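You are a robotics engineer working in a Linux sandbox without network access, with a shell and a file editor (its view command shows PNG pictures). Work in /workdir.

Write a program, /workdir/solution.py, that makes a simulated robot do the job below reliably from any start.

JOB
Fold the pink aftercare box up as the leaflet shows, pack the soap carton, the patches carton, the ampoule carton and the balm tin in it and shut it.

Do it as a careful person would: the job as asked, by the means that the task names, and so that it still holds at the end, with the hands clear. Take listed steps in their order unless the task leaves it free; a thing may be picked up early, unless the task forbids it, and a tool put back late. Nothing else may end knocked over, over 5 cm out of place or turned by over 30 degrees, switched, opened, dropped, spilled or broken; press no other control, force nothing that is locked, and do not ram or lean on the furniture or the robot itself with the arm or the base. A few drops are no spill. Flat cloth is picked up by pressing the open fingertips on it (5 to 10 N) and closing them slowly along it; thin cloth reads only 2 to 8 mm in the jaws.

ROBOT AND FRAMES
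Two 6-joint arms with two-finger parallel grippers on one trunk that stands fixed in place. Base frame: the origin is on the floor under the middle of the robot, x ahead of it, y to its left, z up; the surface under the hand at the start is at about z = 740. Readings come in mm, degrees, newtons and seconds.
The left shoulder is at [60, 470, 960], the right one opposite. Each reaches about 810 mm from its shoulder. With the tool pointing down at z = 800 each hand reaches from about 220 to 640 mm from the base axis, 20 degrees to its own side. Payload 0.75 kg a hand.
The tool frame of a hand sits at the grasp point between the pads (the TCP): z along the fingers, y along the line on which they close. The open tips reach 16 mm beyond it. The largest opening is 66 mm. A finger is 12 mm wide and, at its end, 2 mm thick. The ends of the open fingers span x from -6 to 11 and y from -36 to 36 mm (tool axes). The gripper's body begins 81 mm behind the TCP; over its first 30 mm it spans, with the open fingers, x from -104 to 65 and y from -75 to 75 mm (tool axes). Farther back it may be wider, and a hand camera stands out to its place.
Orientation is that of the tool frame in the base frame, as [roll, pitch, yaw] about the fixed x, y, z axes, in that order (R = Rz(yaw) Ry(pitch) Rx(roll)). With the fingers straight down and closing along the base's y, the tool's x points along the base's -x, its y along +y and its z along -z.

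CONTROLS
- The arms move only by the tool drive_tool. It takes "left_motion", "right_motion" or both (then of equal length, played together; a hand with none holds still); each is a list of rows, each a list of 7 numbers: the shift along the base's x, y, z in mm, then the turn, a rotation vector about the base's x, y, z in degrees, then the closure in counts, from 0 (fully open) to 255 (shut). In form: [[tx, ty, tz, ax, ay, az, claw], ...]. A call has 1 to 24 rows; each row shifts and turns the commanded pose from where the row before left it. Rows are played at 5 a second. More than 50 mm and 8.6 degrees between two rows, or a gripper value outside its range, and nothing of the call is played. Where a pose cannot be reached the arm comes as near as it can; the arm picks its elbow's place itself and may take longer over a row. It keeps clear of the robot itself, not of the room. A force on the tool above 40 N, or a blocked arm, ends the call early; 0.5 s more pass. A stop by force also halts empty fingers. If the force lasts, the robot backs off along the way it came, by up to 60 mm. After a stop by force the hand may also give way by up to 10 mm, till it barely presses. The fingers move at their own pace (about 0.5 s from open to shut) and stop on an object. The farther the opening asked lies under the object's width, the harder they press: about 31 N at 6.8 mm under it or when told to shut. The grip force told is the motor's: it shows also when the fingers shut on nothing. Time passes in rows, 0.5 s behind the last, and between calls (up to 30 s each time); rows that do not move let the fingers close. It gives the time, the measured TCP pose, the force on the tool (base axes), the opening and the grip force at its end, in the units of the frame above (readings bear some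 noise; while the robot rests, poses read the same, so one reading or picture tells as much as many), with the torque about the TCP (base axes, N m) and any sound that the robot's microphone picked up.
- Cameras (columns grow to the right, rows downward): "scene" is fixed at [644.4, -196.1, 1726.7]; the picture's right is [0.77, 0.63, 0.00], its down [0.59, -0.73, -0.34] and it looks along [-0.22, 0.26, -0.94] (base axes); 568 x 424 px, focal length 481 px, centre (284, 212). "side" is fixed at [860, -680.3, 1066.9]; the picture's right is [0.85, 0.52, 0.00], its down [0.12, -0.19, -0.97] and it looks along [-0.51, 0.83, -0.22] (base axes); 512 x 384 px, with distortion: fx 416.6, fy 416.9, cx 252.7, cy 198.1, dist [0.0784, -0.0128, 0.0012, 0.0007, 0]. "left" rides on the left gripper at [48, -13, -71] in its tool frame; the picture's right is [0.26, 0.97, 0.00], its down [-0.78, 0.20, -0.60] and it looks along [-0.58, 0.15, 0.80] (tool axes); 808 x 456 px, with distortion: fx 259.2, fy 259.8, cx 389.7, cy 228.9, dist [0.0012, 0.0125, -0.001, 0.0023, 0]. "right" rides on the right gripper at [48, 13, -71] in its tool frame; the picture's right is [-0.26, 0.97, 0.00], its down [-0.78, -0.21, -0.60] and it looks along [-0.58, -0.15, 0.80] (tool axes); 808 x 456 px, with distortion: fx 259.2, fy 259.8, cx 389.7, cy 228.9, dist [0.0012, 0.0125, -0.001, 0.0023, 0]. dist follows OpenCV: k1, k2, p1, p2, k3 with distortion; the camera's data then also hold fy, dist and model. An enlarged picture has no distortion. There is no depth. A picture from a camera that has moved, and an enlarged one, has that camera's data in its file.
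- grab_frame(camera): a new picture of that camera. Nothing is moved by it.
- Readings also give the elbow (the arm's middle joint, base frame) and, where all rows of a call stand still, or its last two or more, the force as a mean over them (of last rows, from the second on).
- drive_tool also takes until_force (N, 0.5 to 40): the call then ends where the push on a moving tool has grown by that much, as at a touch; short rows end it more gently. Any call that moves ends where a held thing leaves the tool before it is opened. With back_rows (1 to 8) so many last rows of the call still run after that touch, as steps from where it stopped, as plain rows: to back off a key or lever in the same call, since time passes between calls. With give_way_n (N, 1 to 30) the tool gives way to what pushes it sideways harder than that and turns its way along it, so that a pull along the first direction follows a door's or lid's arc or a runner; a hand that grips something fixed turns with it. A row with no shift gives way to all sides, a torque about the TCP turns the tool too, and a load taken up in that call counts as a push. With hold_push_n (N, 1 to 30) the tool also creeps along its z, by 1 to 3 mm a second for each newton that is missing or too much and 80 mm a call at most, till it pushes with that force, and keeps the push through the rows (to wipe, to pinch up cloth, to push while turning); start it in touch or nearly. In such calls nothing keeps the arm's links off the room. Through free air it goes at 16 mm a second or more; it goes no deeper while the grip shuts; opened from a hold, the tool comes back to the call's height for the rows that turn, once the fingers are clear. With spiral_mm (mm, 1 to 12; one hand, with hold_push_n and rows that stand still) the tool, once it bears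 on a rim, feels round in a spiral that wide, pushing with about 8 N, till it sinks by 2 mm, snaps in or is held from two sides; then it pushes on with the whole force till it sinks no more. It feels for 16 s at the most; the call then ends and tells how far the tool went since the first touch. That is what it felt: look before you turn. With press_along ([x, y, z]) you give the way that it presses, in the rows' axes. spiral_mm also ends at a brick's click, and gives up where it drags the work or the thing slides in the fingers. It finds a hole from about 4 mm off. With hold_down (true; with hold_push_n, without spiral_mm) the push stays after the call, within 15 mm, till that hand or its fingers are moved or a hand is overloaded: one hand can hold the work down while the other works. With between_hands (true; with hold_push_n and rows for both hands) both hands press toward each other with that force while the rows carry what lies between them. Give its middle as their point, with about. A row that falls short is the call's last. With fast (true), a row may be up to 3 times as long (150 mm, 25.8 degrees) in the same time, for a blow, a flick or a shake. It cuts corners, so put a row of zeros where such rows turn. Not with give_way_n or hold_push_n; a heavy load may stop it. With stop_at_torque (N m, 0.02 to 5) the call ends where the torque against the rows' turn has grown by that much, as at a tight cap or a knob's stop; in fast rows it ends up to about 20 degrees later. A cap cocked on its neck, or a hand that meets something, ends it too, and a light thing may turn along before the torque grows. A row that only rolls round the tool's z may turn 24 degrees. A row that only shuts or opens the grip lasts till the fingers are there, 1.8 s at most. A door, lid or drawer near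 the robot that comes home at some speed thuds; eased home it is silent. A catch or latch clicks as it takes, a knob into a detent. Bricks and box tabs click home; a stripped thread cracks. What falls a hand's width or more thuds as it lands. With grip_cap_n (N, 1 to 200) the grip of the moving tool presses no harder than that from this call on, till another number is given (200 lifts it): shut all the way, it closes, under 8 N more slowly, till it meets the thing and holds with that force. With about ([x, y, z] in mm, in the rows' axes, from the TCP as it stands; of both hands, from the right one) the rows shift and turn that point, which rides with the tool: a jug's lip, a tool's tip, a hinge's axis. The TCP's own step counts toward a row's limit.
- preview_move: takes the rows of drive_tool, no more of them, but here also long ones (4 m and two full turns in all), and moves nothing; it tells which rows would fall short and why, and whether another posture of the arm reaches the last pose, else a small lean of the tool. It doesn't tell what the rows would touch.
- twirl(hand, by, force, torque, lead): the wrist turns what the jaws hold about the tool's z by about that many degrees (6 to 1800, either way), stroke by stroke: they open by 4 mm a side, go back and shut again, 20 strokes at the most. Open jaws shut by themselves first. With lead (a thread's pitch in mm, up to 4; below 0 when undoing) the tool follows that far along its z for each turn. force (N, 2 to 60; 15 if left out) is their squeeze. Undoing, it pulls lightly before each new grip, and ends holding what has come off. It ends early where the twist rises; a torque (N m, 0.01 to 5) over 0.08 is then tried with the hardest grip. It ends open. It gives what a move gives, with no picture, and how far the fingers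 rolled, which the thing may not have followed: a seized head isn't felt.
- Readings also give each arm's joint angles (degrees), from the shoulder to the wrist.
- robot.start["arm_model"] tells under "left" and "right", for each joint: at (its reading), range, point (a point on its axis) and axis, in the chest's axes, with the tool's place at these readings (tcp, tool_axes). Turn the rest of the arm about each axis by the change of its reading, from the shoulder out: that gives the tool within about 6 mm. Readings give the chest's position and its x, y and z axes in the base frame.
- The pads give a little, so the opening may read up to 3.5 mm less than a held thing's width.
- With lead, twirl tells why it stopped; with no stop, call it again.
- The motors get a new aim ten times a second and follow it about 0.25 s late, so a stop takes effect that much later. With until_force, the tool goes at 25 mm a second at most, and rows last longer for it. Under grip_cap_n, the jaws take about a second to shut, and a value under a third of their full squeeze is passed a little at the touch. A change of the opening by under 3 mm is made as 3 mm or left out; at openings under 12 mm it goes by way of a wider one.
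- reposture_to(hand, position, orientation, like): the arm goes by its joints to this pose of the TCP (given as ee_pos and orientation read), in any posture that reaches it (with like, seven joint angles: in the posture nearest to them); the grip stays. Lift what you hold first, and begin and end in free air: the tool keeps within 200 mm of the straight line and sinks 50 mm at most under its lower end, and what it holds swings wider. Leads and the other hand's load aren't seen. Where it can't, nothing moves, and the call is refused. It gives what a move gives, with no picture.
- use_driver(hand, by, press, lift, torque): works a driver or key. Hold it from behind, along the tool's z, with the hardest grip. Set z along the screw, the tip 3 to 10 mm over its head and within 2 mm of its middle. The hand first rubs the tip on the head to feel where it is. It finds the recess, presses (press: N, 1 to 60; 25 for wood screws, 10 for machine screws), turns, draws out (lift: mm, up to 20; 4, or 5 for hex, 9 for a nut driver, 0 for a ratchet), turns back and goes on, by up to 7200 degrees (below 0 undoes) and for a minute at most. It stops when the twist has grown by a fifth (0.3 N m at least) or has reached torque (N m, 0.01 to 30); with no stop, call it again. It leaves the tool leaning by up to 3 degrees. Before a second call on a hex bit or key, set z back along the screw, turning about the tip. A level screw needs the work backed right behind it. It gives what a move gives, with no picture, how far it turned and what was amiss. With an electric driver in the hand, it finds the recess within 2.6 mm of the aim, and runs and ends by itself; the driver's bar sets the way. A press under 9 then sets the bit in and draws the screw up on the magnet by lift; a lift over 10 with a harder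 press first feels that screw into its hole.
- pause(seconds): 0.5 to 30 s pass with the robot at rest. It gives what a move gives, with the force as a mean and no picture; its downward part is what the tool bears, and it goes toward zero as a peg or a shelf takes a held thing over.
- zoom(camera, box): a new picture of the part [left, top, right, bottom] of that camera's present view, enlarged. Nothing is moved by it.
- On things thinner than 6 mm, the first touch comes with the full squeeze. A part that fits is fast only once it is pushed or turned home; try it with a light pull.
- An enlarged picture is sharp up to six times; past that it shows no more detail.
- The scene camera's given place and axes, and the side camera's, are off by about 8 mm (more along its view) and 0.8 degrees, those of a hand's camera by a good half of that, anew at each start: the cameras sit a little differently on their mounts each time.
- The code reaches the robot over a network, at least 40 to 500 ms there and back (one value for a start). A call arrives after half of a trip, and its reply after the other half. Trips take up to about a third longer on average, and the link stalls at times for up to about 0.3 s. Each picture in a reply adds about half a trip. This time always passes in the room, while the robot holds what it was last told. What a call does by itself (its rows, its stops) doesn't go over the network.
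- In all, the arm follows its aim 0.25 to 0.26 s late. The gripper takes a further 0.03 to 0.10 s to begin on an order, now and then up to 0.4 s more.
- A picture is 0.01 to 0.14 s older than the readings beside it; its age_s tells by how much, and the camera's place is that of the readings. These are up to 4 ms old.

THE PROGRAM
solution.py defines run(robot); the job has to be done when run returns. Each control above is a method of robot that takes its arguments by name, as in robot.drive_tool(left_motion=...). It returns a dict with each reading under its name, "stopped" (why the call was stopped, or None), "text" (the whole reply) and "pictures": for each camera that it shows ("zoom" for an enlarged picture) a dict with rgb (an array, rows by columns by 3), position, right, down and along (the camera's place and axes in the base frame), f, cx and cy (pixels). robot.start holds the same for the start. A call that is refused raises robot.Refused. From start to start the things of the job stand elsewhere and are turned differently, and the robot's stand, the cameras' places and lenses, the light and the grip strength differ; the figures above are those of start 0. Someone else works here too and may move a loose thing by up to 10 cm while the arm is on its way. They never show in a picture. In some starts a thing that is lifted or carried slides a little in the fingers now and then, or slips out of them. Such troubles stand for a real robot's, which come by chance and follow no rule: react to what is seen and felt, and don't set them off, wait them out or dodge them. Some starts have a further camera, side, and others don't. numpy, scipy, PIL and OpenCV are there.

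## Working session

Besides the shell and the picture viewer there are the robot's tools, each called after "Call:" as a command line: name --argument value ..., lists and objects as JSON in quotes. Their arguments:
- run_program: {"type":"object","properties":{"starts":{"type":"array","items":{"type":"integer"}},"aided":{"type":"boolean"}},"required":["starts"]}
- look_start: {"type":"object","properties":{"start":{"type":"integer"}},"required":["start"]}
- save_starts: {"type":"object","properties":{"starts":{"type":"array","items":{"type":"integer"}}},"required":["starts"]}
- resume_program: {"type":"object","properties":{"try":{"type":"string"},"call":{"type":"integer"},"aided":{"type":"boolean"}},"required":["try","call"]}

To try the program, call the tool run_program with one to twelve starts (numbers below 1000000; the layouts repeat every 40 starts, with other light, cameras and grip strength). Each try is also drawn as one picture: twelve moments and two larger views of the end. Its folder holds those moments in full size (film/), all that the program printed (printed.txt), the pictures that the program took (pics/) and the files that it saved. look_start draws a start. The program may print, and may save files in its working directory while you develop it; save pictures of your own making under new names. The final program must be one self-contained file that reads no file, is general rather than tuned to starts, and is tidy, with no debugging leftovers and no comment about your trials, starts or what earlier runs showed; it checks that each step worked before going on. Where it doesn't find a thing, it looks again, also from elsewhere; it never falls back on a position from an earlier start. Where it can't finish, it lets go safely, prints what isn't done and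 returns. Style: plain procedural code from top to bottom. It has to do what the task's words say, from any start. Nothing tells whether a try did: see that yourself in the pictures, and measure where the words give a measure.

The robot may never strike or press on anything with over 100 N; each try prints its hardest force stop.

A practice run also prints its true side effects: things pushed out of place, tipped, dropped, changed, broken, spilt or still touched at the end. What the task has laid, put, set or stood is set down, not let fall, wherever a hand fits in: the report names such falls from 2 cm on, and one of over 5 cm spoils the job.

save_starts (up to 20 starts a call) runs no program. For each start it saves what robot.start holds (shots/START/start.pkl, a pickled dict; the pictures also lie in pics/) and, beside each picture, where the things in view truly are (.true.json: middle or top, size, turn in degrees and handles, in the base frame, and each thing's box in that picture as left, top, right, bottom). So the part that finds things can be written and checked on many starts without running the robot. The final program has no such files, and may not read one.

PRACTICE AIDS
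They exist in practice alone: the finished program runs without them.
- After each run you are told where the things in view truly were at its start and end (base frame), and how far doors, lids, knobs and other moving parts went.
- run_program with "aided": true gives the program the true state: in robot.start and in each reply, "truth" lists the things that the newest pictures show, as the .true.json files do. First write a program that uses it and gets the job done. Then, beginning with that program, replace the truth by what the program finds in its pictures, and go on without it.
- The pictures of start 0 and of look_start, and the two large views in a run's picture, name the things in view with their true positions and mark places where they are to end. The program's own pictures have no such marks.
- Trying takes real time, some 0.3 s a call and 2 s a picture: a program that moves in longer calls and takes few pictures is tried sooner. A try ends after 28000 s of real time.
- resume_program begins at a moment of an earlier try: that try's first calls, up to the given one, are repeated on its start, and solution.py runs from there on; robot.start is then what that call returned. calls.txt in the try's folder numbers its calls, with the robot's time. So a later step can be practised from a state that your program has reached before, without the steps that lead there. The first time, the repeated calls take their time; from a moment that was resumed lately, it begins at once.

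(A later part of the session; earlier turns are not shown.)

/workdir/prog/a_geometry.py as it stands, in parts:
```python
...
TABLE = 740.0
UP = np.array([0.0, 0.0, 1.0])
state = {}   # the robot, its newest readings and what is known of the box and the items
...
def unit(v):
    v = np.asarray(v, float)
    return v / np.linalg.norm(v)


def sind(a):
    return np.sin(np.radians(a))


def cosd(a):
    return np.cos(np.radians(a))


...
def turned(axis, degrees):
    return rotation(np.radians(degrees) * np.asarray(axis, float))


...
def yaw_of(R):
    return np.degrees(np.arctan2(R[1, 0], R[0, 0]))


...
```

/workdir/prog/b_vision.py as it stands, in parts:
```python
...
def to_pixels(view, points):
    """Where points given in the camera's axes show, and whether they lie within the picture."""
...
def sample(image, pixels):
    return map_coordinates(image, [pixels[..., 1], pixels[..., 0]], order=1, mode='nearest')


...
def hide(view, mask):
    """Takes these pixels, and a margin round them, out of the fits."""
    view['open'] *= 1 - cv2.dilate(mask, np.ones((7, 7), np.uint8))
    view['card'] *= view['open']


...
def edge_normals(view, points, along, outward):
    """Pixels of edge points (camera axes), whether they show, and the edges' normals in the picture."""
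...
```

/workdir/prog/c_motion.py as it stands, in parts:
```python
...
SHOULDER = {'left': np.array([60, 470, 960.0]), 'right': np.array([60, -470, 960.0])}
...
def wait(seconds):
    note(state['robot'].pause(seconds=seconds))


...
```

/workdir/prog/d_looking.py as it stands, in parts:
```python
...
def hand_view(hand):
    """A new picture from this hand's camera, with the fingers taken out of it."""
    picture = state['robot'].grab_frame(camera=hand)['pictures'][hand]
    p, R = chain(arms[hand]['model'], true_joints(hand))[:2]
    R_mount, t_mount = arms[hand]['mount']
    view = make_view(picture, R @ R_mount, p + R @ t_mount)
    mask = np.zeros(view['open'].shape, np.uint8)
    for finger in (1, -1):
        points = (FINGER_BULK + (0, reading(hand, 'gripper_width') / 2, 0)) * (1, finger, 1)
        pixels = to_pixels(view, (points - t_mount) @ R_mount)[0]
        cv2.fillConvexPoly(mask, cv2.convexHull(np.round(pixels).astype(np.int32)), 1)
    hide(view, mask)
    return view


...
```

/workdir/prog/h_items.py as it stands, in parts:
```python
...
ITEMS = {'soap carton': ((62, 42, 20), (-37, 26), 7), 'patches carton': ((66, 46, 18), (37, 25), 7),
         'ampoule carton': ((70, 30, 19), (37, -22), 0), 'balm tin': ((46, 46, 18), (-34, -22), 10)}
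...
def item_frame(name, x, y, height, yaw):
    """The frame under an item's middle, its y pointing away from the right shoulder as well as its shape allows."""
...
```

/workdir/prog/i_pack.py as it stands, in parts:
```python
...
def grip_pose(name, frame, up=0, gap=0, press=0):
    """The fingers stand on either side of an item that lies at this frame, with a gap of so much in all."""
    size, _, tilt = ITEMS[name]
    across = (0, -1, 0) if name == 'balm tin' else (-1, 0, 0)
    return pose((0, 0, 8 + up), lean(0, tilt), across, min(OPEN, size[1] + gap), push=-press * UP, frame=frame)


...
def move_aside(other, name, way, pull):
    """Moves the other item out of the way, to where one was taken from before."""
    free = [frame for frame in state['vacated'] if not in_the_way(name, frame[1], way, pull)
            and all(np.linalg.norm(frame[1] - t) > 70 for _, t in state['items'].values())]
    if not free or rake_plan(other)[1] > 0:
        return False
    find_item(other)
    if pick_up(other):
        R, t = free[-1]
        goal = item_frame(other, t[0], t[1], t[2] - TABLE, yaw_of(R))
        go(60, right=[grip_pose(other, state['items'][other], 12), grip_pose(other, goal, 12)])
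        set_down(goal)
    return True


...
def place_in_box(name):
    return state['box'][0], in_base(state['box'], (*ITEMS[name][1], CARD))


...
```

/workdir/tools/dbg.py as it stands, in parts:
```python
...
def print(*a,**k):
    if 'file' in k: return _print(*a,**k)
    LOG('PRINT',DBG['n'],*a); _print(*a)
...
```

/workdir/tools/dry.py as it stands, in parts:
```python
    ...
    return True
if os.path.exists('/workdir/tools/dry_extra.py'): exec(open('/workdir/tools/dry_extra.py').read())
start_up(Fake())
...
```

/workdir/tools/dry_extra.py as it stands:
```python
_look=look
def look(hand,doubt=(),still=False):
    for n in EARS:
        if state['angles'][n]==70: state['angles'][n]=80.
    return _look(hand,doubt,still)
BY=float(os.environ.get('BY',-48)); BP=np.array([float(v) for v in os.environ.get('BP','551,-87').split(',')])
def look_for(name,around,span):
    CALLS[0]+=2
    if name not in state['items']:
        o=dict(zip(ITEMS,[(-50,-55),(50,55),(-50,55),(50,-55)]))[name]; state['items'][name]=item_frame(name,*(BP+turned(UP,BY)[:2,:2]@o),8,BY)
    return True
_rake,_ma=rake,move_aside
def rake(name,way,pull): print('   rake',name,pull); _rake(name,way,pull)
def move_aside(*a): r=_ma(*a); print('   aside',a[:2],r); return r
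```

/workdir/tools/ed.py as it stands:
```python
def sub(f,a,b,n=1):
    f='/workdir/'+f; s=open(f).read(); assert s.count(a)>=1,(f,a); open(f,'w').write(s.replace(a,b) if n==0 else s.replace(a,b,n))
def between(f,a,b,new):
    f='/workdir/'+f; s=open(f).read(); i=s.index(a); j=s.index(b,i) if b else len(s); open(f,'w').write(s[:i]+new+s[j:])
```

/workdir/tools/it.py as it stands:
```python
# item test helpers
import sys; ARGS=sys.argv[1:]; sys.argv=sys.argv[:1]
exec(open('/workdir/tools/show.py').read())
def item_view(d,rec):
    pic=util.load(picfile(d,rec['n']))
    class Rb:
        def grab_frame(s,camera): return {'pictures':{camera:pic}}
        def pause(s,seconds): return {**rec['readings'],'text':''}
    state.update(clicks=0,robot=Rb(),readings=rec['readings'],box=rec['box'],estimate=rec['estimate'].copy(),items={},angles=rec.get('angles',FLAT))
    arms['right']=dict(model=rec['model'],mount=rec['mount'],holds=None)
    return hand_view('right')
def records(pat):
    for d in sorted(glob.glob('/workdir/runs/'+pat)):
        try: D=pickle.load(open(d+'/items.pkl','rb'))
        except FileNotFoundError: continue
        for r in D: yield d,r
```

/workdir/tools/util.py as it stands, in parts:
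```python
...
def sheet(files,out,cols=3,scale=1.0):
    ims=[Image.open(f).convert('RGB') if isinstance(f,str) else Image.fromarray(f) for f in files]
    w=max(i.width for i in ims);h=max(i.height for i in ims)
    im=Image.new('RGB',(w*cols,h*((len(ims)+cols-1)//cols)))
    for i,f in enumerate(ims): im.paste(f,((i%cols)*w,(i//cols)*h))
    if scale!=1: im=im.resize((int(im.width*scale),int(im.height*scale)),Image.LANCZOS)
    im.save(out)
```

View /tmp/a.png

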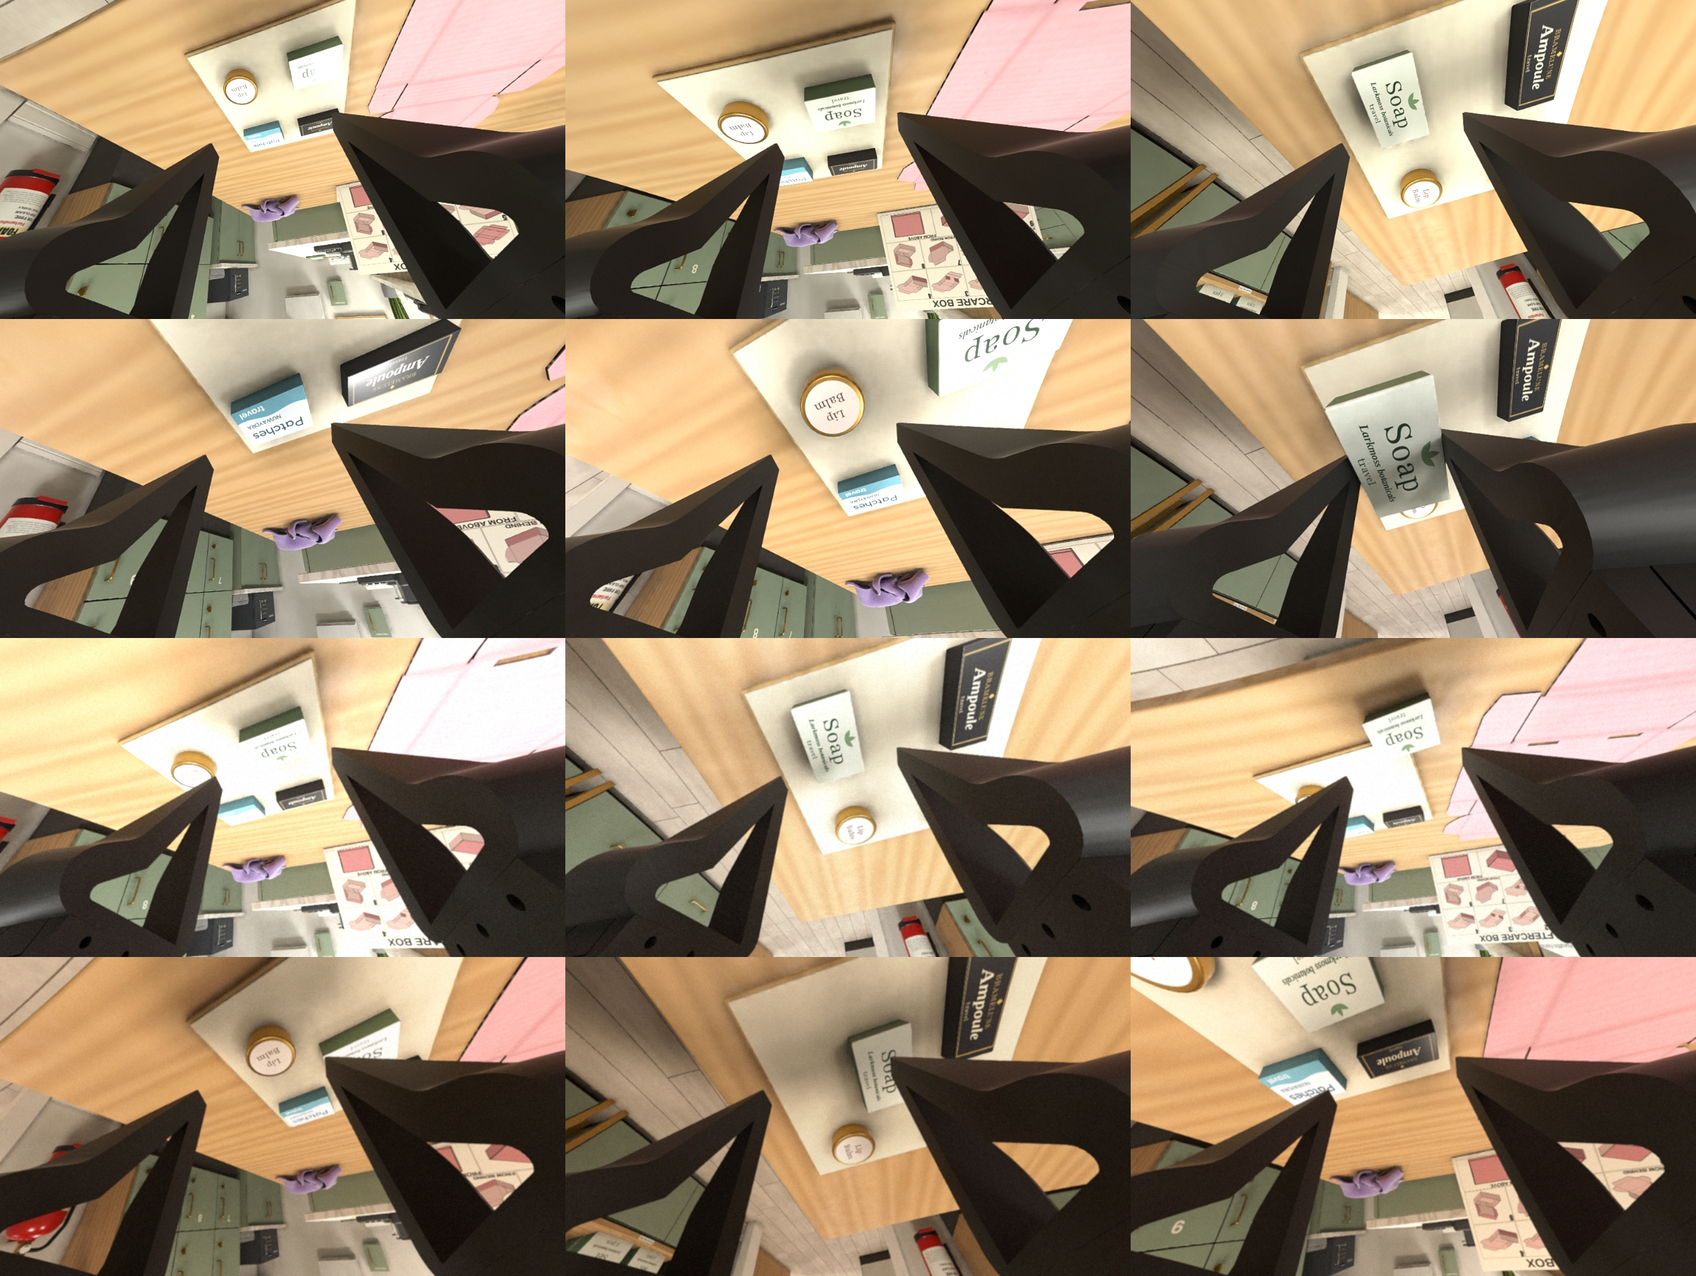

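```bash
cd /workdir && python3 - <<'E'
exec(open('/workdir/tools/it.py').read())
from collections import defaultdict
S=defaultdict(list)
for d,r in records('058*'):
    if not r['tag'].startswith('near'): continue
    v=item_view(d,r); b=truth_of_box=None
    T0=r['truth']; name=r['tag'][5:]; t=T0.get(name.split()[0])
    if not t: continue
    off=np.array(json.loads([l for l in open(d+'/log.txt') if l.startswith('off ')][0][4:]))
    R,tt=item_frame(name,*(t['centre'][:2]+off),8,t['yaw']); a,b,h=ITEMS[name][0]
    def col(P):
        px,ins=to_pixels(v,(np.array(P,float)@R.T+tt-v['t'])@v['R']); px=px[ins].round().astype(int); return np.median(v['rgb'][px[:,1],px[:,0]],0).astype(int).tolist()
    xs=np.linspace(-a/2+8,a/2-8,9)
    side=col([(x,-b/2,h/2) for x in xs]) if name!='balm tin' else col([(23*sind(q),-23*cosd(q),h/2) for q in np.linspace(-40,40,9)])
    S[name].append((side,col([(x,y,h) for x in xs for y in (0,5,10)]),col([(x,-b/2-12,0) for x in xs])))
for k,v in S.items():
    print(k)
    for x in v: print('   side',x[0],'top',x[1],'ground',x[2])
E
```

```text
soap carton
   side [50, 56, 37] top [221, 224, 203] ground [119, 112, 91]
   side [49, 53, 34] top [224, 216, 191] ground [145, 128, 104]
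   side [57, 62, 41] top [236, 232, 216] ground [140, 126, 106]
   side [83, 93, 66] top [253, 255, 253] ground [198, 186, 160]
   side [49, 48, 30] top [197, 188, 161] ground [132, 114, 91]
   side [53, 54, 34] top [254, 246, 220] ground [196, 171, 140]
   side [63, 71, 47] top [254, 254, 242] ground [162, 154, 128]
   side [57, 64, 45] top [255, 255, 247] ground [179, 168, 146]
patches carton
   side [48, 67, 65] top [229, 234, 226] ground [128, 121, 102]
   side [32, 42, 40] top [190, 188, 177] ground [141, 127, 105]
   side [52, 68, 65] top [235, 237, 232] ground [169, 157, 133]
   side [62, 84, 85] top [250, 254, 253] ground [208, 194, 171]
   side [40, 50, 47] top [217, 206, 190] ground [147, 129, 104]
   side [74, 71, 61] top [255, 249, 234] ground [210, 184, 152]
   side [50, 68, 65] top [243, 251, 243] ground [176, 168, 142]
   side [41, 56, 56] top [248, 252, 249] ground [182, 174, 151]
ampoule carton
   side [24, 23, 19] top [58, 56, 47] ground [130, 121, 100]
   side [22, 18, 15] top [58, 52, 43] ground [145, 130, 106]
   side [29, 27, 23] top [76, 73, 64] ground [159, 146, 123]
   side [32, 32, 29] top [100, 97, 89] ground [177, 168, 145]
   side [25, 21, 17] top [76, 69, 58] ground [138, 120, 96]
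   side [29, 24, 19] top [97, 84, 72] ground [214, 188, 155]
   side [31, 30, 25] top [87, 84, 80] ground [178, 168, 143]
   side [27, 26, 23] top [86, 80, 73] ground [187, 176, 154]
balm tin
   side [128, 92, 40] top [245, 236, 219] ground [159, 153, 126]
   side [90, 62, 26] top [225, 204, 184] ground [160, 143, 117]
   side [127, 90, 40] top [255, 249, 236] ground [190, 175, 150]
   side [131, 94, 46] top [255, 254, 250] ground [206, 195, 169]
   side [109, 73, 34] top [238, 212, 188] ground [160, 138, 112]
   side [131, 114, 92] top [255, 254, 234] ground [220, 192, 157]
   side [120, 90, 43] top [255, 255, 249] ground [196, 186, 158]
   side [99, 80, 47] top [255, 253, 242] ground [187, 175, 154]
```

```bash
cd /workdir && cat > prog/h_items.py <<'E'


# ---------------------------------------------------------------- seeing the items

# size; hue of the sides (logs of green over red and of blue over green); how far across the top
# has that hue too; place in the box; lean of the hand that holds it
Item = namedtuple('Item', 'size hue band place tilt')
TIN = 'balm tin'
ITEMS = {'soap carton': Item((62, 42, 20), (0.07, -0.4), 0, (-37, 26), 7),
         'patches carton': Item((66, 46, 18), (0.3, -0.02), 14, (37, 25), 7),
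         'ampoule carton': Item((70, 30, 19), (-0.1, -0.17), 31, (37, -22), 0),
         TIN: Item((46, 46, 18), (-0.33, -0.78), 0, (-34, -22), 10)}
BOARD = 8.0   # the thickness of the board on which the items are laid out


def outward_at(point):
    return unit((point - SHOULDER['right']) * (1, 1, 0))


def item_frame(name, t, yaw):
    """The frame under an item's middle, its y pointing away from the right shoulder as well as its shape allows."""
    R, outward = turned(UP, yaw), outward_at(t)
    if name == TIN:
        return np.array([np.cross(outward, UP), outward, UP]).T, t
    return (R if R[:, 1] @ outward > 0 else R @ turned(UP, 180)), t


def item_edges(name):
    """Points along the borders of an item's faces.

    For each: its place, the way into the face, the face's normal, whether the face is dark, and whether the next one is.
    """
    (length, width, height), band = ITEMS[name].size, ITEMS[name].band
    edges = []
    if name == TIN:
        for out in (np.array([cosd(a), sind(a), 0]) for a in range(0, 360, 15)):
            edges += [(23 * out, UP, out, True, False), (20 * out + height * UP, -out, UP, False, True),
                      (23 * out + height * UP, -out, UP, True, True)]
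    else:
        for out in (np.array([cosd(a), sind(a), 0]) for a in range(0, 360, 90)):
            along = np.cross(UP, out)
            middle, half = out * (length, width, 0) / 2, np.abs(along) @ (length, width, 0) / 2
            for point in np.linspace(middle - (half - 4) * along, middle + (half - 4) * along, int(half / 4)):
                top, dark = point + height * UP, point[1] + width / 2 < band
                edges += [(point, UP, out, True, False), (top, -UP, out, True, dark), (top, -out, UP, dark, True)]
            edges += [(middle + end * half * along + level * height * UP, -end * along, out, True, True)
                      for end in (1, -1) for level in (0.3, 0.7)]
    return [np.array(column) for column in zip(*edges)]


ITEM_EDGES = {name: item_edges(name) for name in ITEMS}


def item_maps(view, name):
    """Maps of the picture: the channel in which the item's sides are darkest, blue, and how like them each pixel is."""
    red, green, blue = np.moveaxis(np.log(cv2.GaussianBlur(view['rgb'].astype(np.float32), (0, 0), 0.7) + 1), 2, 0)
    hue = cv2.GaussianBlur(np.dstack([green - red, blue - green]), (0, 0), 0.8)
    shade = blue if name == TIN else red
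    darker = cv2.dilate(cv2.blur(shade, (5, 5)), np.ones((31, 31), np.uint8)) - shade
    like = np.clip(2 - np.linalg.norm((hue - ITEMS[name].hue) * (1, 0.6), axis=2) / 0.1, 0, 1)
    return shade, blue, like * np.clip((darker - (0.7 if name == 'ampoule carton' else 0.35)) / 0.3, 0, 1) * view['clear']


def item_match(view, maps, name, places, yaw, step):
    """How well the item's edges show if it lies at each of these places: the sum of the matches, and the most it could be."""
    shade, blue, like = maps
    point, inward, normal, dark, next_dark = ITEM_EDGES[name]
    point, inward, normal = (vectors @ turned(UP, yaw).T for vectors in (point, inward, normal))
    sight = places[:, None] + point - view['t']
    distance = np.linalg.norm(sight, axis=2)
    weight = np.clip(-(sight * normal).sum(2) / distance / 0.3, 0, 1) * np.where(dark, 1, 0.6)
    weight *= 1 - (dark & next_dark) * np.clip((sight * inward).sum(2) / distance / 0.1, 0, 1)
    within, beyond = (to_pixels(view, (sight + way * step * inward) @ view['R']) for way in (1, -1))
    weight *= within[1] & beyond[1]
    within, beyond = within[0], beyond[0]
    weight *= (sample(view['clear'], within) > 0.99) & (sample(view['clear'], beyond) > 0.99)
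    darker = np.clip((sample(shade, beyond) - sample(shade, within)) / 0.6, -0.5, 1)
    paler = np.clip((sample(blue, within) - sample(blue, beyond)) / 0.25, -0.5, 1)
    likeness = sample(like, to_pixels(view, (sight + max(step, 1.8) * inward) @ view['R'])[0])
    match = np.where(dark, darker * (0.3 + 0.7 * likeness) - 0.3 * (1 - likeness), paler)
    return (weight * match).sum(1), weight.sum(1)


def grid(span, step):
    offsets = np.arange(-(span // step), span // step + 1) * step
    return np.array([(x, y, 0) for x in offsets for y in offsets], float)


def fit_item(view, name, near, span):
    """The place and turn, this far round a point, at which the item shows best; with its match and the most it could be."""
    def best_of(places, yaws, step):
        found = []
        for yaw in yaws:
            match, most = item_match(view, maps, name, places, yaw, step)
            best = np.argmax(match - 0.2 * most)
            found.append((match[best] - 0.2 * most[best], places[best], yaw, match[best], most[best]))
        return max(found, key=lambda fit: fit[0])[1:]

    maps = item_maps(view, name)
    places = grid(span, 3) + (near[0], near[1], TABLE + 5)
    pixels, inside = to_pixels(view, (places + 10 * UP - view['t']) @ view['R'])
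    colour = sample(cv2.GaussianBlur(maps[2], (0, 0), view['f'] * 22 / np.linalg.norm(near - view['t'])), pixels)
    places = places[np.argsort(-colour * inside)[:1200]]
    place, yaw, _, _ = best_of(places, [0] if name == TIN else range(0, 360 if 0 < ITEMS[name].band < 30 else 180, 9), 2.5)
    sight = (place - view['t']) / (place[2] + 15 - view['t'][2])
    for rises, spread, turn, step in (((-5, -1, 3), 3, 3, 1.5), ((-3, -1.5, 0, 1.5, 3), 1.2, 1.5, 0.8)):
        places = np.vstack([grid(spread, spread / 2.9) + place + rise * sight * (1, 1, 0) + rise * UP for rise in rises])
        place, yaw, match, most = best_of(places, [0] if name == TIN else yaw + turn * np.arange(-2, 3), step)
    return place, yaw, match, most


def look_for(name, near, span):
    """Looks for an item this far round a point, with the right hand's camera. Returns whether it is there."""
    wait(0.5)
    place, yaw, match, most = fit_item(hand_view('right'), name, near, span)
    if match < 10 or match < 0.45 * most:
        return False
    place[2] = np.clip(place[2], TABLE, TABLE + BOARD)
    state['items'][name] = item_frame(name, place, yaw)
    return True
E
cat > /tmp/e5.py <<'E'
exec(open('/workdir/tools/ed.py').read())
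sub('prog/d_looking.py',"""    hide(view, mask)
    return view""","""    hide(view, mask)
    view['clear'] = 1.0 - cv2.dilate(mask, np.ones((5, 5), np.uint8))
    return view""")
f='prog/i_pack.py'
sub(f,"size, _, tilt = ITEMS[name]","size, tilt = ITEMS[name].size, ITEMS[name].tilt")
sub(f,"ITEMS[name][0]","ITEMS[name].size",0)
sub(f,"ITEMS[name][1]","ITEMS[name].place",0)
sub(f,"== 'balm tin'","== TIN",0)
sub(f,"item_frame(other, t[0], t[1], t[2] - TABLE, yaw_of(R))","item_frame(other, t, yaw_of(R))")
sub('tools/dry_extra.py',"item_frame(name,*(BP+turned(UP,BY)[:2,:2]@o),8,BY)","item_frame(name,np.r_[BP+turned(UP,BY)[:2,:2]@o,748],BY)")
E
python3 /tmp/e5.py; cat > tools/evali.py <<'E'
exec(open('/workdir/tools/it.py').read())
from multiprocessing import Pool
def job(a):
    d,r=a; v=item_view(d,r); out=[]
    off=np.array(json.loads([l for l in open(d+'/log.txt') if l.startswith('off ')][0][4:]))
    for name in ITEMS:
        t=r['truth'].get(name.split()[0]); kind=r['tag'].split()[0]
        if kind=='held' or not t or (kind!='over' and name not in r['tag']): continue
        c=np.r_[t['centre'][:2]+off,t['centre'][2]-ITEMS[name].size[2]/2]; t0=time.time()
        p,yaw,m,most=fit_item(v,name,c+(20,-15,0)*np.array(kind!='hover'),{'over':170,'hover':12}.get(kind,110))
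        out.append((kind,name,d[-8:],r['n'],p-c,0 if name==TIN else (yaw-t['yaw']+90)%180-90,m,most,time.time()-t0))
    return out
with Pool(2) as P: out=sum(P.map(job,list(records(ARGS[0]))),[])
for kind in ('over','near','hover','dropped'):
    for name in ITEMS:
        o=[x for x in out if x[0]==kind and x[1]==name]
        if not o: continue
        good=[x for x in o if np.abs(x[4][:2]).max()<9 and abs(x[5])<10]; E=np.array([[*x[4],x[5]] for x in good]); sh=np.array([x[6]/max(x[7],1) for x in good])
        print(kind,name[:5],len(good),'/',len(o),'mean',E.mean(0).round(1),'sd',E.std(0).round(1),'share',np.percentile(sh,[0,15,50]).round(2),'match',np.percentile([x[6] for x in good],[0,50]).round(),'t',round(np.mean([x[8] for x in o]),1),'BAD',[(x[2],x[3],round(x[6]),round(x[6]/max(x[7],1),2)) for x in o if not any(x is g for g in good)])
E
python3 tools/evali.py '058*'
```

```text
over soap  21 / 24 mean [ 3.1  2.5 -5.2  0.3] sd [2.8 1.9 3.6 1. ] share [0.13 0.26 0.4 ] match [ 5. 13.] t 0.8 BAD [('start299', 53, 1, np.float64(0.04)), ('start342', 50, 11, np.float64(0.31)), ('_start41', 53, 4, np.float64(0.19))]
over patch 16 / 24 mean [ 5.3  5.3 -3.8 -0.3] sd [3.2 2.3 4.7 2.2] share [0.12 0.16 0.22] match [3. 7.] t 1.5 BAD [('start127', 47, 7, np.float64(0.16)), ('start127', 50, 10, np.float64(0.22)), ('start170', 50, 8, np.float64(0.24)), ('start256', 50, 3, np.float64(0.19)), ('start299', 50, 5, np.float64(0.18)), ('_start41', 50, 11, np.float64(0.39)), ('_start84', 47, 7, np.float64(0.16)), ('_start84', 50, 12, np.float64(0.42))]
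over ampou 8 / 24 mean [ 6.3  6.8 -6.8 -0.1] sd [0.8 1.  1.5 0.9] share [0.34 0.38 0.45] match [ 7. 10.] t 0.7 BAD [('start127', 50, 9, np.float64(0.38)), ('start127', 53, 8, np.float64(0.37)), ('start170', 50, 8, np.float64(0.5)), ('start170', 53, 11, np.float64(0.49)), ('start213', 50, 5, np.float64(0.32)), ('start213', 53, 8, np.float64(0.32)), ('start256', 47, 6, np.float64(0.28)), ('start256', 50, 3, np.float64(0.16)), ('start256', 53, 7, np.float64(0.32)), ('start299', 50, 5, np.float64(0.21)), ('start299', 53, 7, np.float64(0.31)), ('start342', 47, 9, np.float64(0.36)), ('start342', 50, 4, np.float64(0.27)), ('start342', 53, 8, np.float64(0.44)), ('_start41', 53, 11, np.float64(0.42)), ('_start84', 50, 6, np.float64(0.4))]
over balm  11 / 24 mean [ 5.7  3.8 -9.1  0. ] sd [2.3 2.1 2.6 0. ] share [0.22 0.28 0.32] match [ 8. 12.] t 0.1 BAD [('start127', 50, 13, np.float64(0.36)), ('start170', 47, 15, np.float64(0.42)), ('start170', 50, 17, np.float64(0.45)), ('start213', 50, 13, np.float64(0.34)), ('start256', 47, 9, np.float64(0.24)), ('start256', 50, 7, np.float64(0.19)), ('start299', 50, 15, np.float64(0.4)), ('start342', 47, 14, np.float64(0.38)), ('start342', 50, 15, np.float64(0.39)), ('start342', 53, 11, np.float64(0.3)), ('_start41', 50, 14, np.float64(0.37)), ('_start84', 47, 13, np.float64(0.34)), ('_start84', 50, 14, np.float64(0.38))]
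near soap  8 / 8 mean [ 2.8  2.7 -3.9  0.2] sd [1.4 1.2 0.6 0.7] share [0.48 0.57 0.67] match [16. 22.] t 0.8 BAD []
near patch 8 / 8 mean [ 3.7  3.2 -4.1  0.2] sd [1.5 1.9 0.8 0.7] share [0.31 0.35 0.42] match [ 9. 14.] t 1.6 BAD []
near ampou 8 / 8 mean [ 5.   4.2 -6.2  0.4] sd [1.  1.5 1.2 0.6] share [0.59 0.66 0.76] match [15. 20.] t 0.8 BAD []
near balm  6 / 8 mean [ 6.2  3.5 -7.5  0. ] sd [1.3 1.4 1.4 0. ] share [0.38 0.39 0.42] match [14. 15.] t 0.1 BAD [('start342', 68, 17, np.float64(0.46)), ('_start84', 68, 15, np.float64(0.42))]
hover soap  3 / 8 mean [ 0.7  1.7 -2.5  0.8] sd [1.3 1.4 0.  0.6] share [0.32 0.37 0.48] match [8. 9.] t 0.2 BAD [('start127', 59, 9, np.float64(0.61)), ('start170', 59, 9, np.float64(0.61)), ('start213', 59, 9, np.float64(0.6)), ('start256', 59, 9, np.float64(0.6)), ('_start84', 59, 9, np.float64(0.61))]
hover balm  8 / 8 mean [ 0.3  1.3 -0.8  0. ] sd [2.8 1.7 1.7 0. ] share [0.36 0.41 0.46] match [13. 16.] t 0.1 BAD []
dropped soap  7 / 7 mean [-0.9 -0.8 -3.8  0.8] sd [1.5 1.1 1.  0.8] share [0.19 0.25 0.36] match [ 6. 12.] t 0.8 BAD []
dropped balm  6 / 7 mean [ 4.   2.2 -2.8  0. ] sd [2.  1.5 0.6 0. ] share [0.32 0.32 0.34] match [12. 13.] t 0.1 BAD [('start299', 87, 0, np.float64(0.0))]
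```

```bash
cd /workdir && cat > tools/showi.py <<'E'
exec(open('/workdir/tools/it.py').read())
def overlay(v,name,fits,size=90):
    px=to_pixels(v,(fits[0][0]+10*UP-v['t'])@v['R'])[0]; x0,y0=(px-size).astype(int); k=3
    M=np.array([[k,0,-k*x0+1],[0,k,-k*y0+1]],float); im=cv2.warpAffine(v['rgb'],M,(2*size*k,2*size*k),flags=cv2.INTER_CUBIC)
    for (p,yaw),c in zip(fits,((255,0,0),(0,0,255))):
        P,I,N,_,_=ITEM_EDGES[name]; Rz=turned(UP,yaw); S=P@Rz.T+p-v['t']; vis=(S*(N@Rz.T)).sum(1)<0
        for q in to_pixels(v,S[vis]@v['R'])[0]: cv2.circle(im,tuple(np.round(M@[*q,1]).astype(int).tolist()),2,c,-1)
    return im
ims=[]
for a in ARGS[1:]:
    s,n,key=a.split(':'); d,r=[(d,r) for d,r in records(ARGS[0]+'*_start'+s) if r['n']==int(n)][0]; v=item_view(d,r); name=[k for k in ITEMS if k.startswith(key)][0]; t=r['truth'][name.split()[0]]
    off=np.array(json.loads([l for l in open(d+'/log.txt') if l.startswith('off ')][0][4:])) if 'off' not in r else r['off']
    c=np.r_[t['centre'][:2]+off,t['centre'][2]-ITEMS[name].size[2]/2]; p,yaw,m,most=fit_item(v,name,c,r.get('span',12 if 'hover' in r['tag'] else 60)); print(a,(p-c).round(1),round(yaw-t['yaw']),round(m),round(most))
    ims.append(overlay(v,name,[(p,yaw),(c,t['yaw'])],70))
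util.sheet(ims,'/tmp/a.png',4,1.0)
E
python3 tools/showi.py 058 84:56:soap 84:62:pat 84:65:amp 84:68:balm 84:59:soap 170:71:balm 299:65:amp 170:47:pat
```

```text
84:56:soap [ 4.8  3.5 -4. ] 181 23 33
84:62:pat [ 4.8  4.3 -4. ] 181 18 40
84:65:amp [ 5.1  5.  -4.5] 181 21 26
84:68:balm [ 9.3  4.5 -8. ] 49 15 37
84:59:soap [-7.9 13.1 -1. ] 180 9 15
170:71:balm [ 2.3  2.2 -1.5] 49 21 36
299:65:amp [ 4.3  2.9 -6.5] 180 15 26
170:47:pat [4.1 4.4 0. ] 358 7 24
```

View /tmp/a.png

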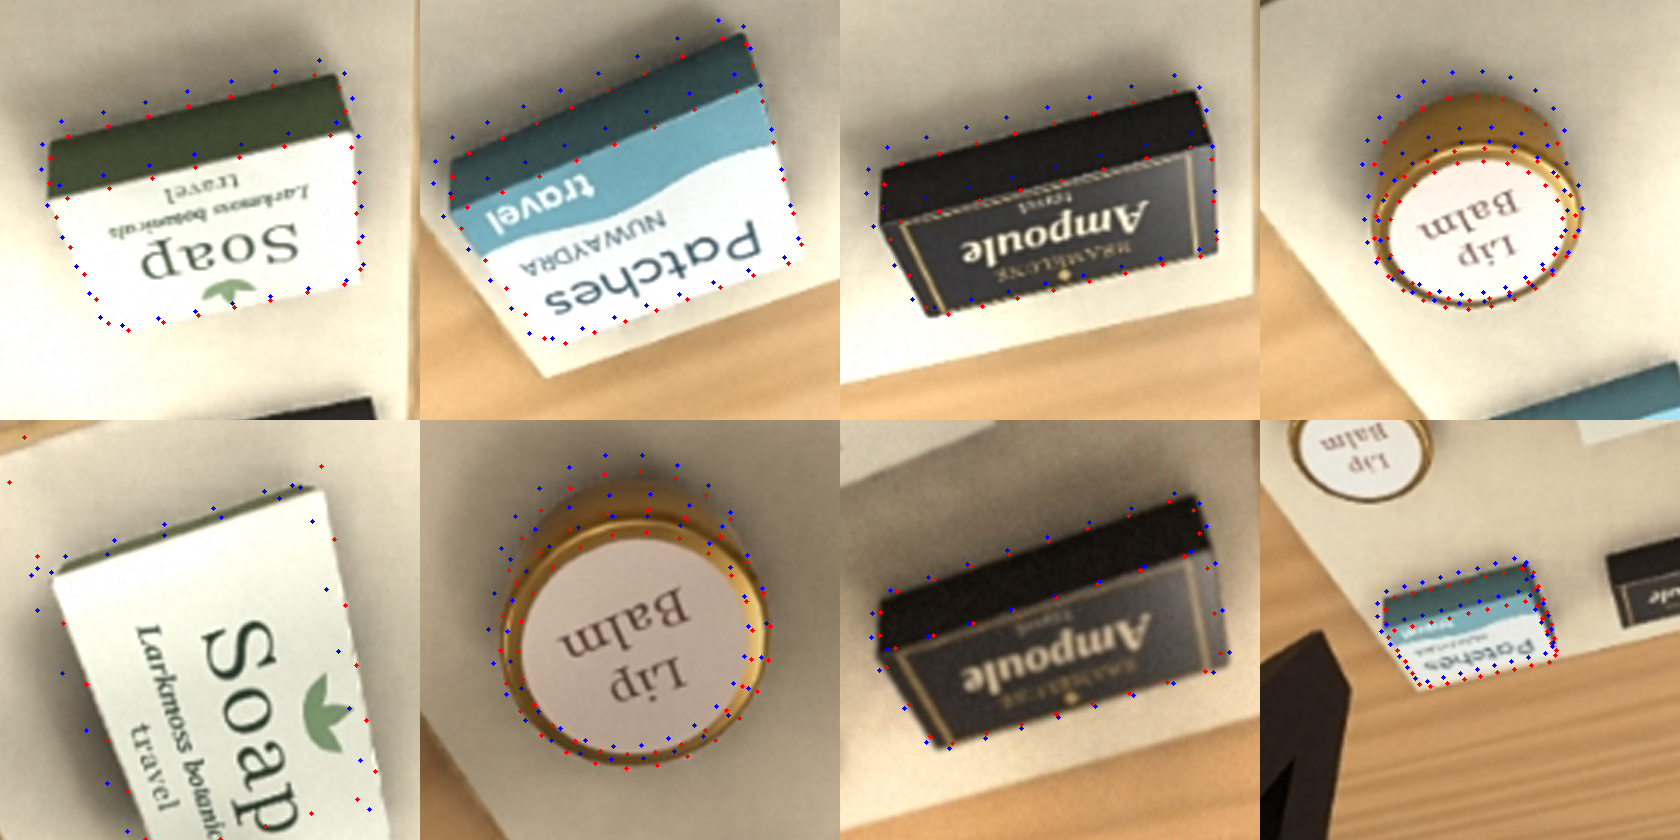

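```bash
cd /workdir && cat > /tmp/e6.py <<'E'
exec(open('/workdir/tools/ed.py').read())
f='prog/h_items.py'
sub(f,"""            edges += [(23 * out, UP, out, True, False), (20 * out + height * UP, -out, UP, False, True),
                      (23 * out + height * UP, -out, UP, True, True)]""","""            edges += [(22.3 * out, UP, out, True, False), (20.3 * out + height * UP, -out, UP, False, True),
                      (23 * out + height * UP, -out, UP, True, True)]""")
between(f,'def item_maps(','def grid(','''def item_maps(view, name):
    """Maps of the picture: the channel in which the item's sides are darkest, blue, and how like them each pixel is."""
    red, green, blue = np.moveaxis(cv2.GaussianBlur(view['rgb'].astype(np.float32), (0, 0), 0.7) + 1, 2, 0)
    hue = cv2.GaussianBlur(np.log(np.dstack([green / red, blue / green])), (0, 0), 0.8)
    shade = blue if name == TIN else red
    bright = cv2.blur(cv2.dilate(cv2.blur(green, (5, 5)), np.ones((41, 41), np.uint8)), (31, 31))
    like = np.clip(2 - np.linalg.norm((hue - ITEMS[name].hue) * (1, 0.6), axis=2) / 0.1, 0, 1)
    dark = np.clip(((0.5 if name == 'ampoule carton' else 0.75) - shade / bright) / 0.15, 0, 1)
    return shade / bright, blue / bright, like * dark * view['clear']


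def item_match(view, maps, name, places, yaw, step):
    """How well the item's edges show if it lies at each of these places: the sum of the matches, and the most it could be.

    The picture is compared this many mm to either side of each edge.
    """
    shade, blue, like = maps
    point, inward, normal, dark, next_dark = (np.concatenate([column] * len(places)) for column in ITEM_EDGES[name])
    point, inward, normal = (vectors @ turned(UP, yaw).T @ view['R'] for vectors in (point, inward, normal))
    point += np.repeat((places - view['t']) @ view['R'], len(point) // len(places), 0)
    distance = np.linalg.norm(point, axis=1)
    pixels, inside, across = edge_normals(view, point, np.cross(inward, normal), inward)
    across *= (view['f'] / distance)[:, None]
    within, beyond = pixels + step * across, pixels - step * across
    weight = np.clip((-(point * normal).sum(1) / distance - 0.1) / 0.15, 0, 1) * np.where(dark, 1, 0.7)
    weight *= 1 - (dark & next_dark) * np.clip((point * inward).sum(1) / distance / 0.05, 0, 1)
    weight *= inside & (sample(view['clear'], within) > 0.99) & (sample(view['clear'], beyond) > 0.99)
    darker = np.tanh((sample(shade, beyond) - sample(shade, within)) / 0.25)
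    paler = np.tanh((sample(blue, within) - sample(blue, beyond)) / 0.12)
    likeness = sample(like, pixels + 1.7 * across) if step > 1 else 1
    match = np.where(dark, darker * (0.3 + 0.7 * likeness) - 0.3 * (1 - likeness), paler)
    return (weight * match).reshape(len(places), -1).sum(1), weight.reshape(len(places), -1).sum(1)


''')
between(f,'def fit_item(','def look_for(','''def fit_item(view, name, near, span):
    """The place and turn, this far round a point, at which the item shows best; with its match and the most it could be."""
    def best_of(places, yaws, step):
        found = []
        for yaw in yaws:
            match, most = item_match(view, maps, name, places, yaw, step)
            found.append(((match - 0.15 * most).max(), places[np.argmax(match - 0.15 * most)], yaw))
        return max(found, key=lambda fit: fit[0])[1:]

    maps = item_maps(view, name)
    places = grid(span, 3) + (near[0], near[1], TABLE + 5)
    pixels, inside = to_pixels(view, (places + 10 * UP - view['t']) @ view['R'])
    colour = sample(cv2.GaussianBlur(maps[2], (0, 0), view['f'] * 22 / np.linalg.norm(near - view['t'])), pixels)
    places = places[np.argsort(-colour * inside)[:1000]]
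    place, yaw = best_of(places, [0] if name == TIN else range(0, 360 if 0 < ITEMS[name].band < 30 else 180, 9), 2.2)
    sight = (place - view['t']) / (place[2] + 15 - view['t'][2]) * (1, 1, 0) + UP
    for rises, spread, turn, step in (((-5, -1, 3), 3, 3, 1.5), ((-3, -1.5, 0, 1.5, 3), 1.3, 1.2, 0.9)):
        places = np.vstack([grid(spread, spread / 2.9) + place + rise * sight for rise in rises])
        place, yaw = best_of(places, [0] if name == TIN else yaw + turn * np.arange(-2, 3), step)
    match, most = item_match(view, maps, name, place[None], yaw, 1.5)
    return place, yaw, match[0], most[0]


''')
E
python3 /tmp/e6.py; sed -i 's/round(x\[6\]\/max(x\[7\],1),2))/float(round(x[6]\/max(x[7],1),2)))/' tools/evali.py; python3 tools/evali.py '058*'
```

```text
over soap  22 / 24 mean [ 2.6  2.6 -4.   0.2] sd [1.9 1.4 1.8 0.8] share [0.45 0.61 0.67] match [12. 25.] t 2.4 BAD [('start299', 53, 8, 0.31), ('_start41', 53, 9, 0.46)]
over patch 19 / 24 mean [ 5.1  3.5 -4.   1. ] sd [2.5 1.9 2.5 1.1] share [0.32 0.36 0.44] match [ 7. 14.] t 5.1 BAD [('start170', 50, 15, 0.4), ('start256', 53, 7, 0.39), ('start299', 53, 7, 0.36), ('_start41', 50, 21, 0.69), ('_start84', 50, 18, 0.63)]
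over ampou 21 / 24 mean [ 5.5  5.8 -6.1  0.1] sd [2.4 1.6 1.9 1.4] share [0.3  0.41 0.53] match [ 6. 11.] t 2.2 BAD [('start342', 50, 7, 0.45), ('_start41', 47, 12, 0.63), ('_start84', 50, 11, 0.75)]
over balm  17 / 24 mean [ 5.2  2.5 -6.6  0. ] sd [2.2 2.  1.1 0. ] share [0.38 0.41 0.46] match [15. 18.] t 0.2 BAD [('start170', 50, 21, 0.54), ('start256', 50, 14, 0.35), ('start299', 53, -2, -0.08), ('start342', 47, 20, 0.52), ('start342', 50, 20, 0.51), ('_start41', 50, 20, 0.52), ('_start84', 50, 18, 0.46)]
near soap  8 / 8 mean [ 2.3  2.3 -2.6  0. ] sd [1.5 1.2 0.6 0.4] share [0.64 0.79 0.81] match [23. 29.] t 2.3 BAD []
near patch 8 / 8 mean [ 2.3  2.3 -2.6 -0.1] sd [1.4 1.9 0.6 0.6] share [0.47 0.55 0.67] match [13. 18.] t 4.6 BAD []
near ampou 8 / 8 mean [ 2.7  2.9 -2.9  0.2] sd [1.  1.4 0.7 0.5] share [0.53 0.65 0.75] match [14. 19.] t 2.3 BAD []
near balm  8 / 8 mean [ 4.5  2.8 -4.6  0. ] sd [1.8 1.6 0.6 0. ] share [0.5  0.54 0.56] match [20. 22.] t 0.2 BAD []
hover soap  7 / 8 mean [ 0.7  1.  -3.2  0.9] sd [1.5 1.4 1.2 1.3] share [0.68 0.68 0.7 ] match [12. 13.] t 0.3 BAD [('start256', 59, 11, 0.61)]
hover balm  8 / 8 mean [ 2.5  2.4 -4.2  0. ] sd [1.7 1.6 0.8 0. ] share [0.42 0.43 0.51] match [16. 19.] t 0.2 BAD []
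dropped soap  7 / 7 mean [-0.2 -0.3 -4.5  0.4] sd [1.5 1.  0.8 0.8] share [0.25 0.31 0.38] match [ 9. 14.] t 2.6 BAD []
dropped balm  6 / 7 mean [ 3.7  2.1 -2.8  0. ] sd [2.5 1.6 0.6 0. ] share [0.42 0.43 0.45] match [17. 18.] t 0.2 BAD [('start299', 87, 0, 0.0)]
```

```bash
cd /workdir && cat > /tmp/e7.py <<'E'
exec(open('/workdir/tools/ed.py').read())
f='prog/h_items.py'
between(f,'def item_edges(','ITEM_EDGES =','''def item_edges(name):
    """Points along the borders of an item's faces, from its middle; its rounded edges make it look a little smaller.

    For each: its place, the way into the face, the face's normal, whether the face is dark, and whether the next one is.
    """
    size, band = np.array(ITEMS[name].size) / 2 - (0.45, 0.45, 0.2), ITEMS[name].band
    up, edges = size * UP, []
    if name == TIN:
        for out in (np.array([cosd(a), sind(a), 0]) for a in range(0, 360, 15)):
            edges += [(21.8 * out - up, UP, out, True, False), (19.8 * out + up, -out, UP, False, True),
                      (22.5 * out + up, -out, UP, True, True)]
    else:
        for out in (np.array([cosd(a), sind(a), 0]) for a in range(0, 360, 90)):
            along = np.cross(UP, out)
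            middle, half = out * size, np.abs(along) @ size
            for point in np.linspace(middle - (half - 4) * along, middle + (half - 4) * along, int(half / 4)):
                dark = point[1] + size[1] < band
                edges += [(point - up, UP, out, True, False), (point + up, -UP, out, True, dark),
                          (point + up, -out, UP, dark, True)]
            edges += [(middle + end * half * along + level * up, -end * along, out, True, True)
                      for end in (1, -1) for level in (-0.4, 0.4)]
    return [np.array(column) for column in zip(*edges)]


''')
between(f,'def item_match(',None,'''def item_match(view, maps, name, poses, step, thin=1):
    """How well the item's edges show at each pose (middle, roll, pitch, yaw): the sum of the matches, and the most it could be.

    The picture is compared this many mm to either side of each edge.
    """
    shade, blue, like = maps
    point, inward, normal, dark, next_dark = (column[::thin] for column in ITEM_EDGES[name])
    turns = view['R'].T @ Rotation.from_euler('xyz', poses[:, 3:], degrees=True).as_matrix()
    point, inward, normal = ((vectors @ turns.transpose(0, 2, 1)).reshape(-1, 3) for vectors in (point, inward, normal))
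    point += np.repeat((poses[:, :3] - view['t']) @ view['R'], len(dark), 0)
    dark, next_dark, distance = np.tile(dark, len(poses)), np.tile(next_dark, len(poses)), np.linalg.norm(point, axis=1)
    weight = np.clip((-(point * normal).sum(1) / distance - 0.1) / 0.15, 0, 1) * np.where(dark, 1, 0.7)
    weight *= 1 - (dark & next_dark) * np.clip((point * inward).sum(1) / distance / 0.05, 0, 1)
    use, match = weight > 0, np.zeros(len(weight))
    pixels, inside, across = edge_normals(view, point[use], np.cross(inward[use], normal[use]), inward[use])
    across *= (view['f'] / distance[use])[:, None]
    within, beyond = pixels + step * across, pixels - step * across
    weight[use] *= inside & (sample(view['clear'], within) > 0.99) & (sample(view['clear'], beyond) > 0.99)
    darker = np.tanh((sample(shade, beyond) - sample(shade, within)) / 0.25)
    paler = np.tanh((sample(blue, within) - sample(blue, beyond)) / 0.12)
    likeness = sample(like, pixels + 1.7 * across) if step > 1 else 1
    match[use] = np.where(dark[use], darker * (0.3 + 0.7 * likeness) - 0.3 * (1 - likeness), paler)
    return (weight * match).reshape(len(poses), -1).sum(1), weight.reshape(len(poses), -1).sum(1)


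def fit_item(view, name, near, span):
    """The pose, this far round a point, at which the item shows best; with its match and the most it could be."""
    def scores(poses, step, thin=1):
        match, most = item_match(view, maps, name, poses, step, thin)
        off_level = np.abs(poses[:, 2] - level) - BOARD / 2
        return match - 0.15 * most - 0.15 * np.hypot(poses[:, 3], poses[:, 4]) - 0.1 * np.maximum(off_level, 0)

    maps, level = item_maps(view, name), TABLE + BOARD / 2 + ITEMS[name].size[2] / 2
    offsets = np.arange(-span, span + 1, 3)
    places = np.array([(near[0] + x, near[1] + y, level + 1) for x in offsets for y in offsets])
    pixels, inside = to_pixels(view, (places - view['t']) @ view['R'])
    colour = sample(cv2.GaussianBlur(maps[2], (0, 0), view['f'] * 22 / np.linalg.norm(near - view['t'])), pixels)
    places = places[np.argsort(-colour * inside)[:900]]
    yaws = [0] if name == TIN else range(0, 360 if 0 < ITEMS[name].band < 30 else 180, 9)
    poses = np.array([(*place, 0, 0, yaw) for yaw in yaws for place in places])
    score = np.concatenate([scores(part, 2.2, 2) for part in np.array_split(poses, len(yaws))])
    # the best poses are varied at random, less and less, and the best of those kept
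    random = np.random.default_rng(0)
    for spread, step in zip(np.geomspace(2, 0.3, 9), (2, 2, 1.6, 1.6, 1.3, 1.3, 0.9, 0.9, 0.9)):
        poses = np.repeat(poses[np.argsort(-score)[:12]], 40, 0)
        change = spread * random.normal(size=poses.shape) * (0.8, 0.8, 2, 1.5, 1.5, 1.5) * (random.random(poses.shape) < 0.6)
        sight = poses[:, :3] - view['t']
        change[:, :2] += change[:, 2:3] * sight[:, :2] / sight[:, 2:]
        poses = poses + change
        score = scores(poses, step)
    best = poses[np.argsort(-score)[:12]].mean(0, keepdims=True)
    match, most = item_match(view, maps, name, best, 1.5)
    return best[0], match[0], most[0]


def look_for(name, near, span, least=0.4):
    """Looks for an item this far round a point, with the right hand's camera. Returns whether it is there."""
    wait(0.5)
    fit, match, most = fit_item(hand_view('right'), name, near, span)
    if match < 20 * least or match < least * most:
        return False
    state['items'][name] = item_frame(name, fit[:3] - UP * ITEMS[name].size[2] / 2, fit[5])
    return True
''')
sub('tools/evali.py',"p,yaw,m,most=fit_item(v,name,c+(20,-15,0)*np.array(kind!='hover'),{'over':170,'hover':12}.get(kind,110))","p,m,most=fit_item(v,name,c+(20,-15,0)*np.array(kind!='hover'),{'over':170,'hover':12}.get(kind,110)); yaw=p[5]; tilt=np.hypot(*p[3:5]); p=p[:3]-UP*ITEMS[name].size[2]/2")
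sub('tools/evali.py',"m,most,time.time()-t0))","m,most,time.time()-t0,tilt-t['tilt']))")
sub('tools/evali.py',"[*x[4],x[5]]","[*x[4],x[5],x[9]]")
E
python3 /tmp/e7.py; python3 tools/evali.py '058*'
```

```text
over soap  22 / 24 mean [ 0.9  1.3 -0.6  0.3  1.6] sd [2.  1.7 1.8 1.1 1.1] share [0.46 0.63 0.7 ] match [13. 27.] t 0.4 BAD [('start299', 53, 9, 0.38), ('_start41', 53, 9, 0.47)]
over patch 24 / 24 mean [ 3.   2.5 -1.5  0.2  2.7] sd [2.3 1.8 2.1 1.6 1.9] share [0.35 0.41 0.46] match [ 9. 16.] t 0.6 BAD []
over ampou 24 / 24 mean [ 2.5  2.6 -2.2 -0.8  2.9] sd [2.6 2.1 2.2 2.9 1.5] share [0.42 0.48 0.62] match [ 9. 14.] t 0.3 BAD []
over balm  24 / 24 mean [ 3.1  1.8 -2.5  0.   0.5] sd [2.6 1.4 1.6 0.  0.4] share [0.38 0.44 0.48] match [15. 19.] t 0.2 BAD []
near soap  8 / 8 mean [ 0.6  1.  -0.2  0.1  0.6] sd [1.4 1.2 0.3 0.4 0.3] share [0.67 0.81 0.82] match [24. 29.] t 0.4 BAD []
near patch 8 / 8 mean [ 0.9  1.5 -0.6 -0.3  1.5] sd [1.3 1.9 0.6 0.6 0.4] share [0.49 0.52 0.73] match [13. 20.] t 0.7 BAD []
near ampou 8 / 8 mean [ 0.8  1.7 -0.4  0.2  0.3] sd [1.  1.4 0.5 0.5 0.2] share [0.58 0.7  0.76] match [15. 20.] t 0.3 BAD []
near balm  8 / 8 mean [ 1.6  1.4 -1.   0.   1.3] sd [1.8 1.6 0.5 0.  0.5] share [0.51 0.54 0.56] match [20. 22.] t 0.2 BAD []
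hover soap  8 / 8 mean [ 0.   2.3  0.9 -0.8  4.3] sd [1.4 1.1 0.9 0.5 0.6] share [0.58 0.61 0.64] match [13. 15.] t 0.2 BAD []
hover balm  8 / 8 mean [ 1.3  1.8 -1.4  0.   2.6] sd [1.9 1.6 1.5 0.  1.3] share [0.44 0.45 0.51] match [16. 19.] t 0.2 BAD []
dropped soap  7 / 7 mean [-0.1  0.1 -1.1  0.4 -4.6] sd [1.5 1.1 1.6 0.9 5. ] share [0.33 0.33 0.5 ] match [12. 18.] t 0.4 BAD []
dropped balm  6 / 7 mean [ 1.8  1.4 -0.3  0.   2.1] sd [2.2 1.5 0.9 0.  0.7] share [0.42 0.43 0.46] match [16. 18.] t 0.2 BAD [('start299', 87, 0, 0.0)]
```

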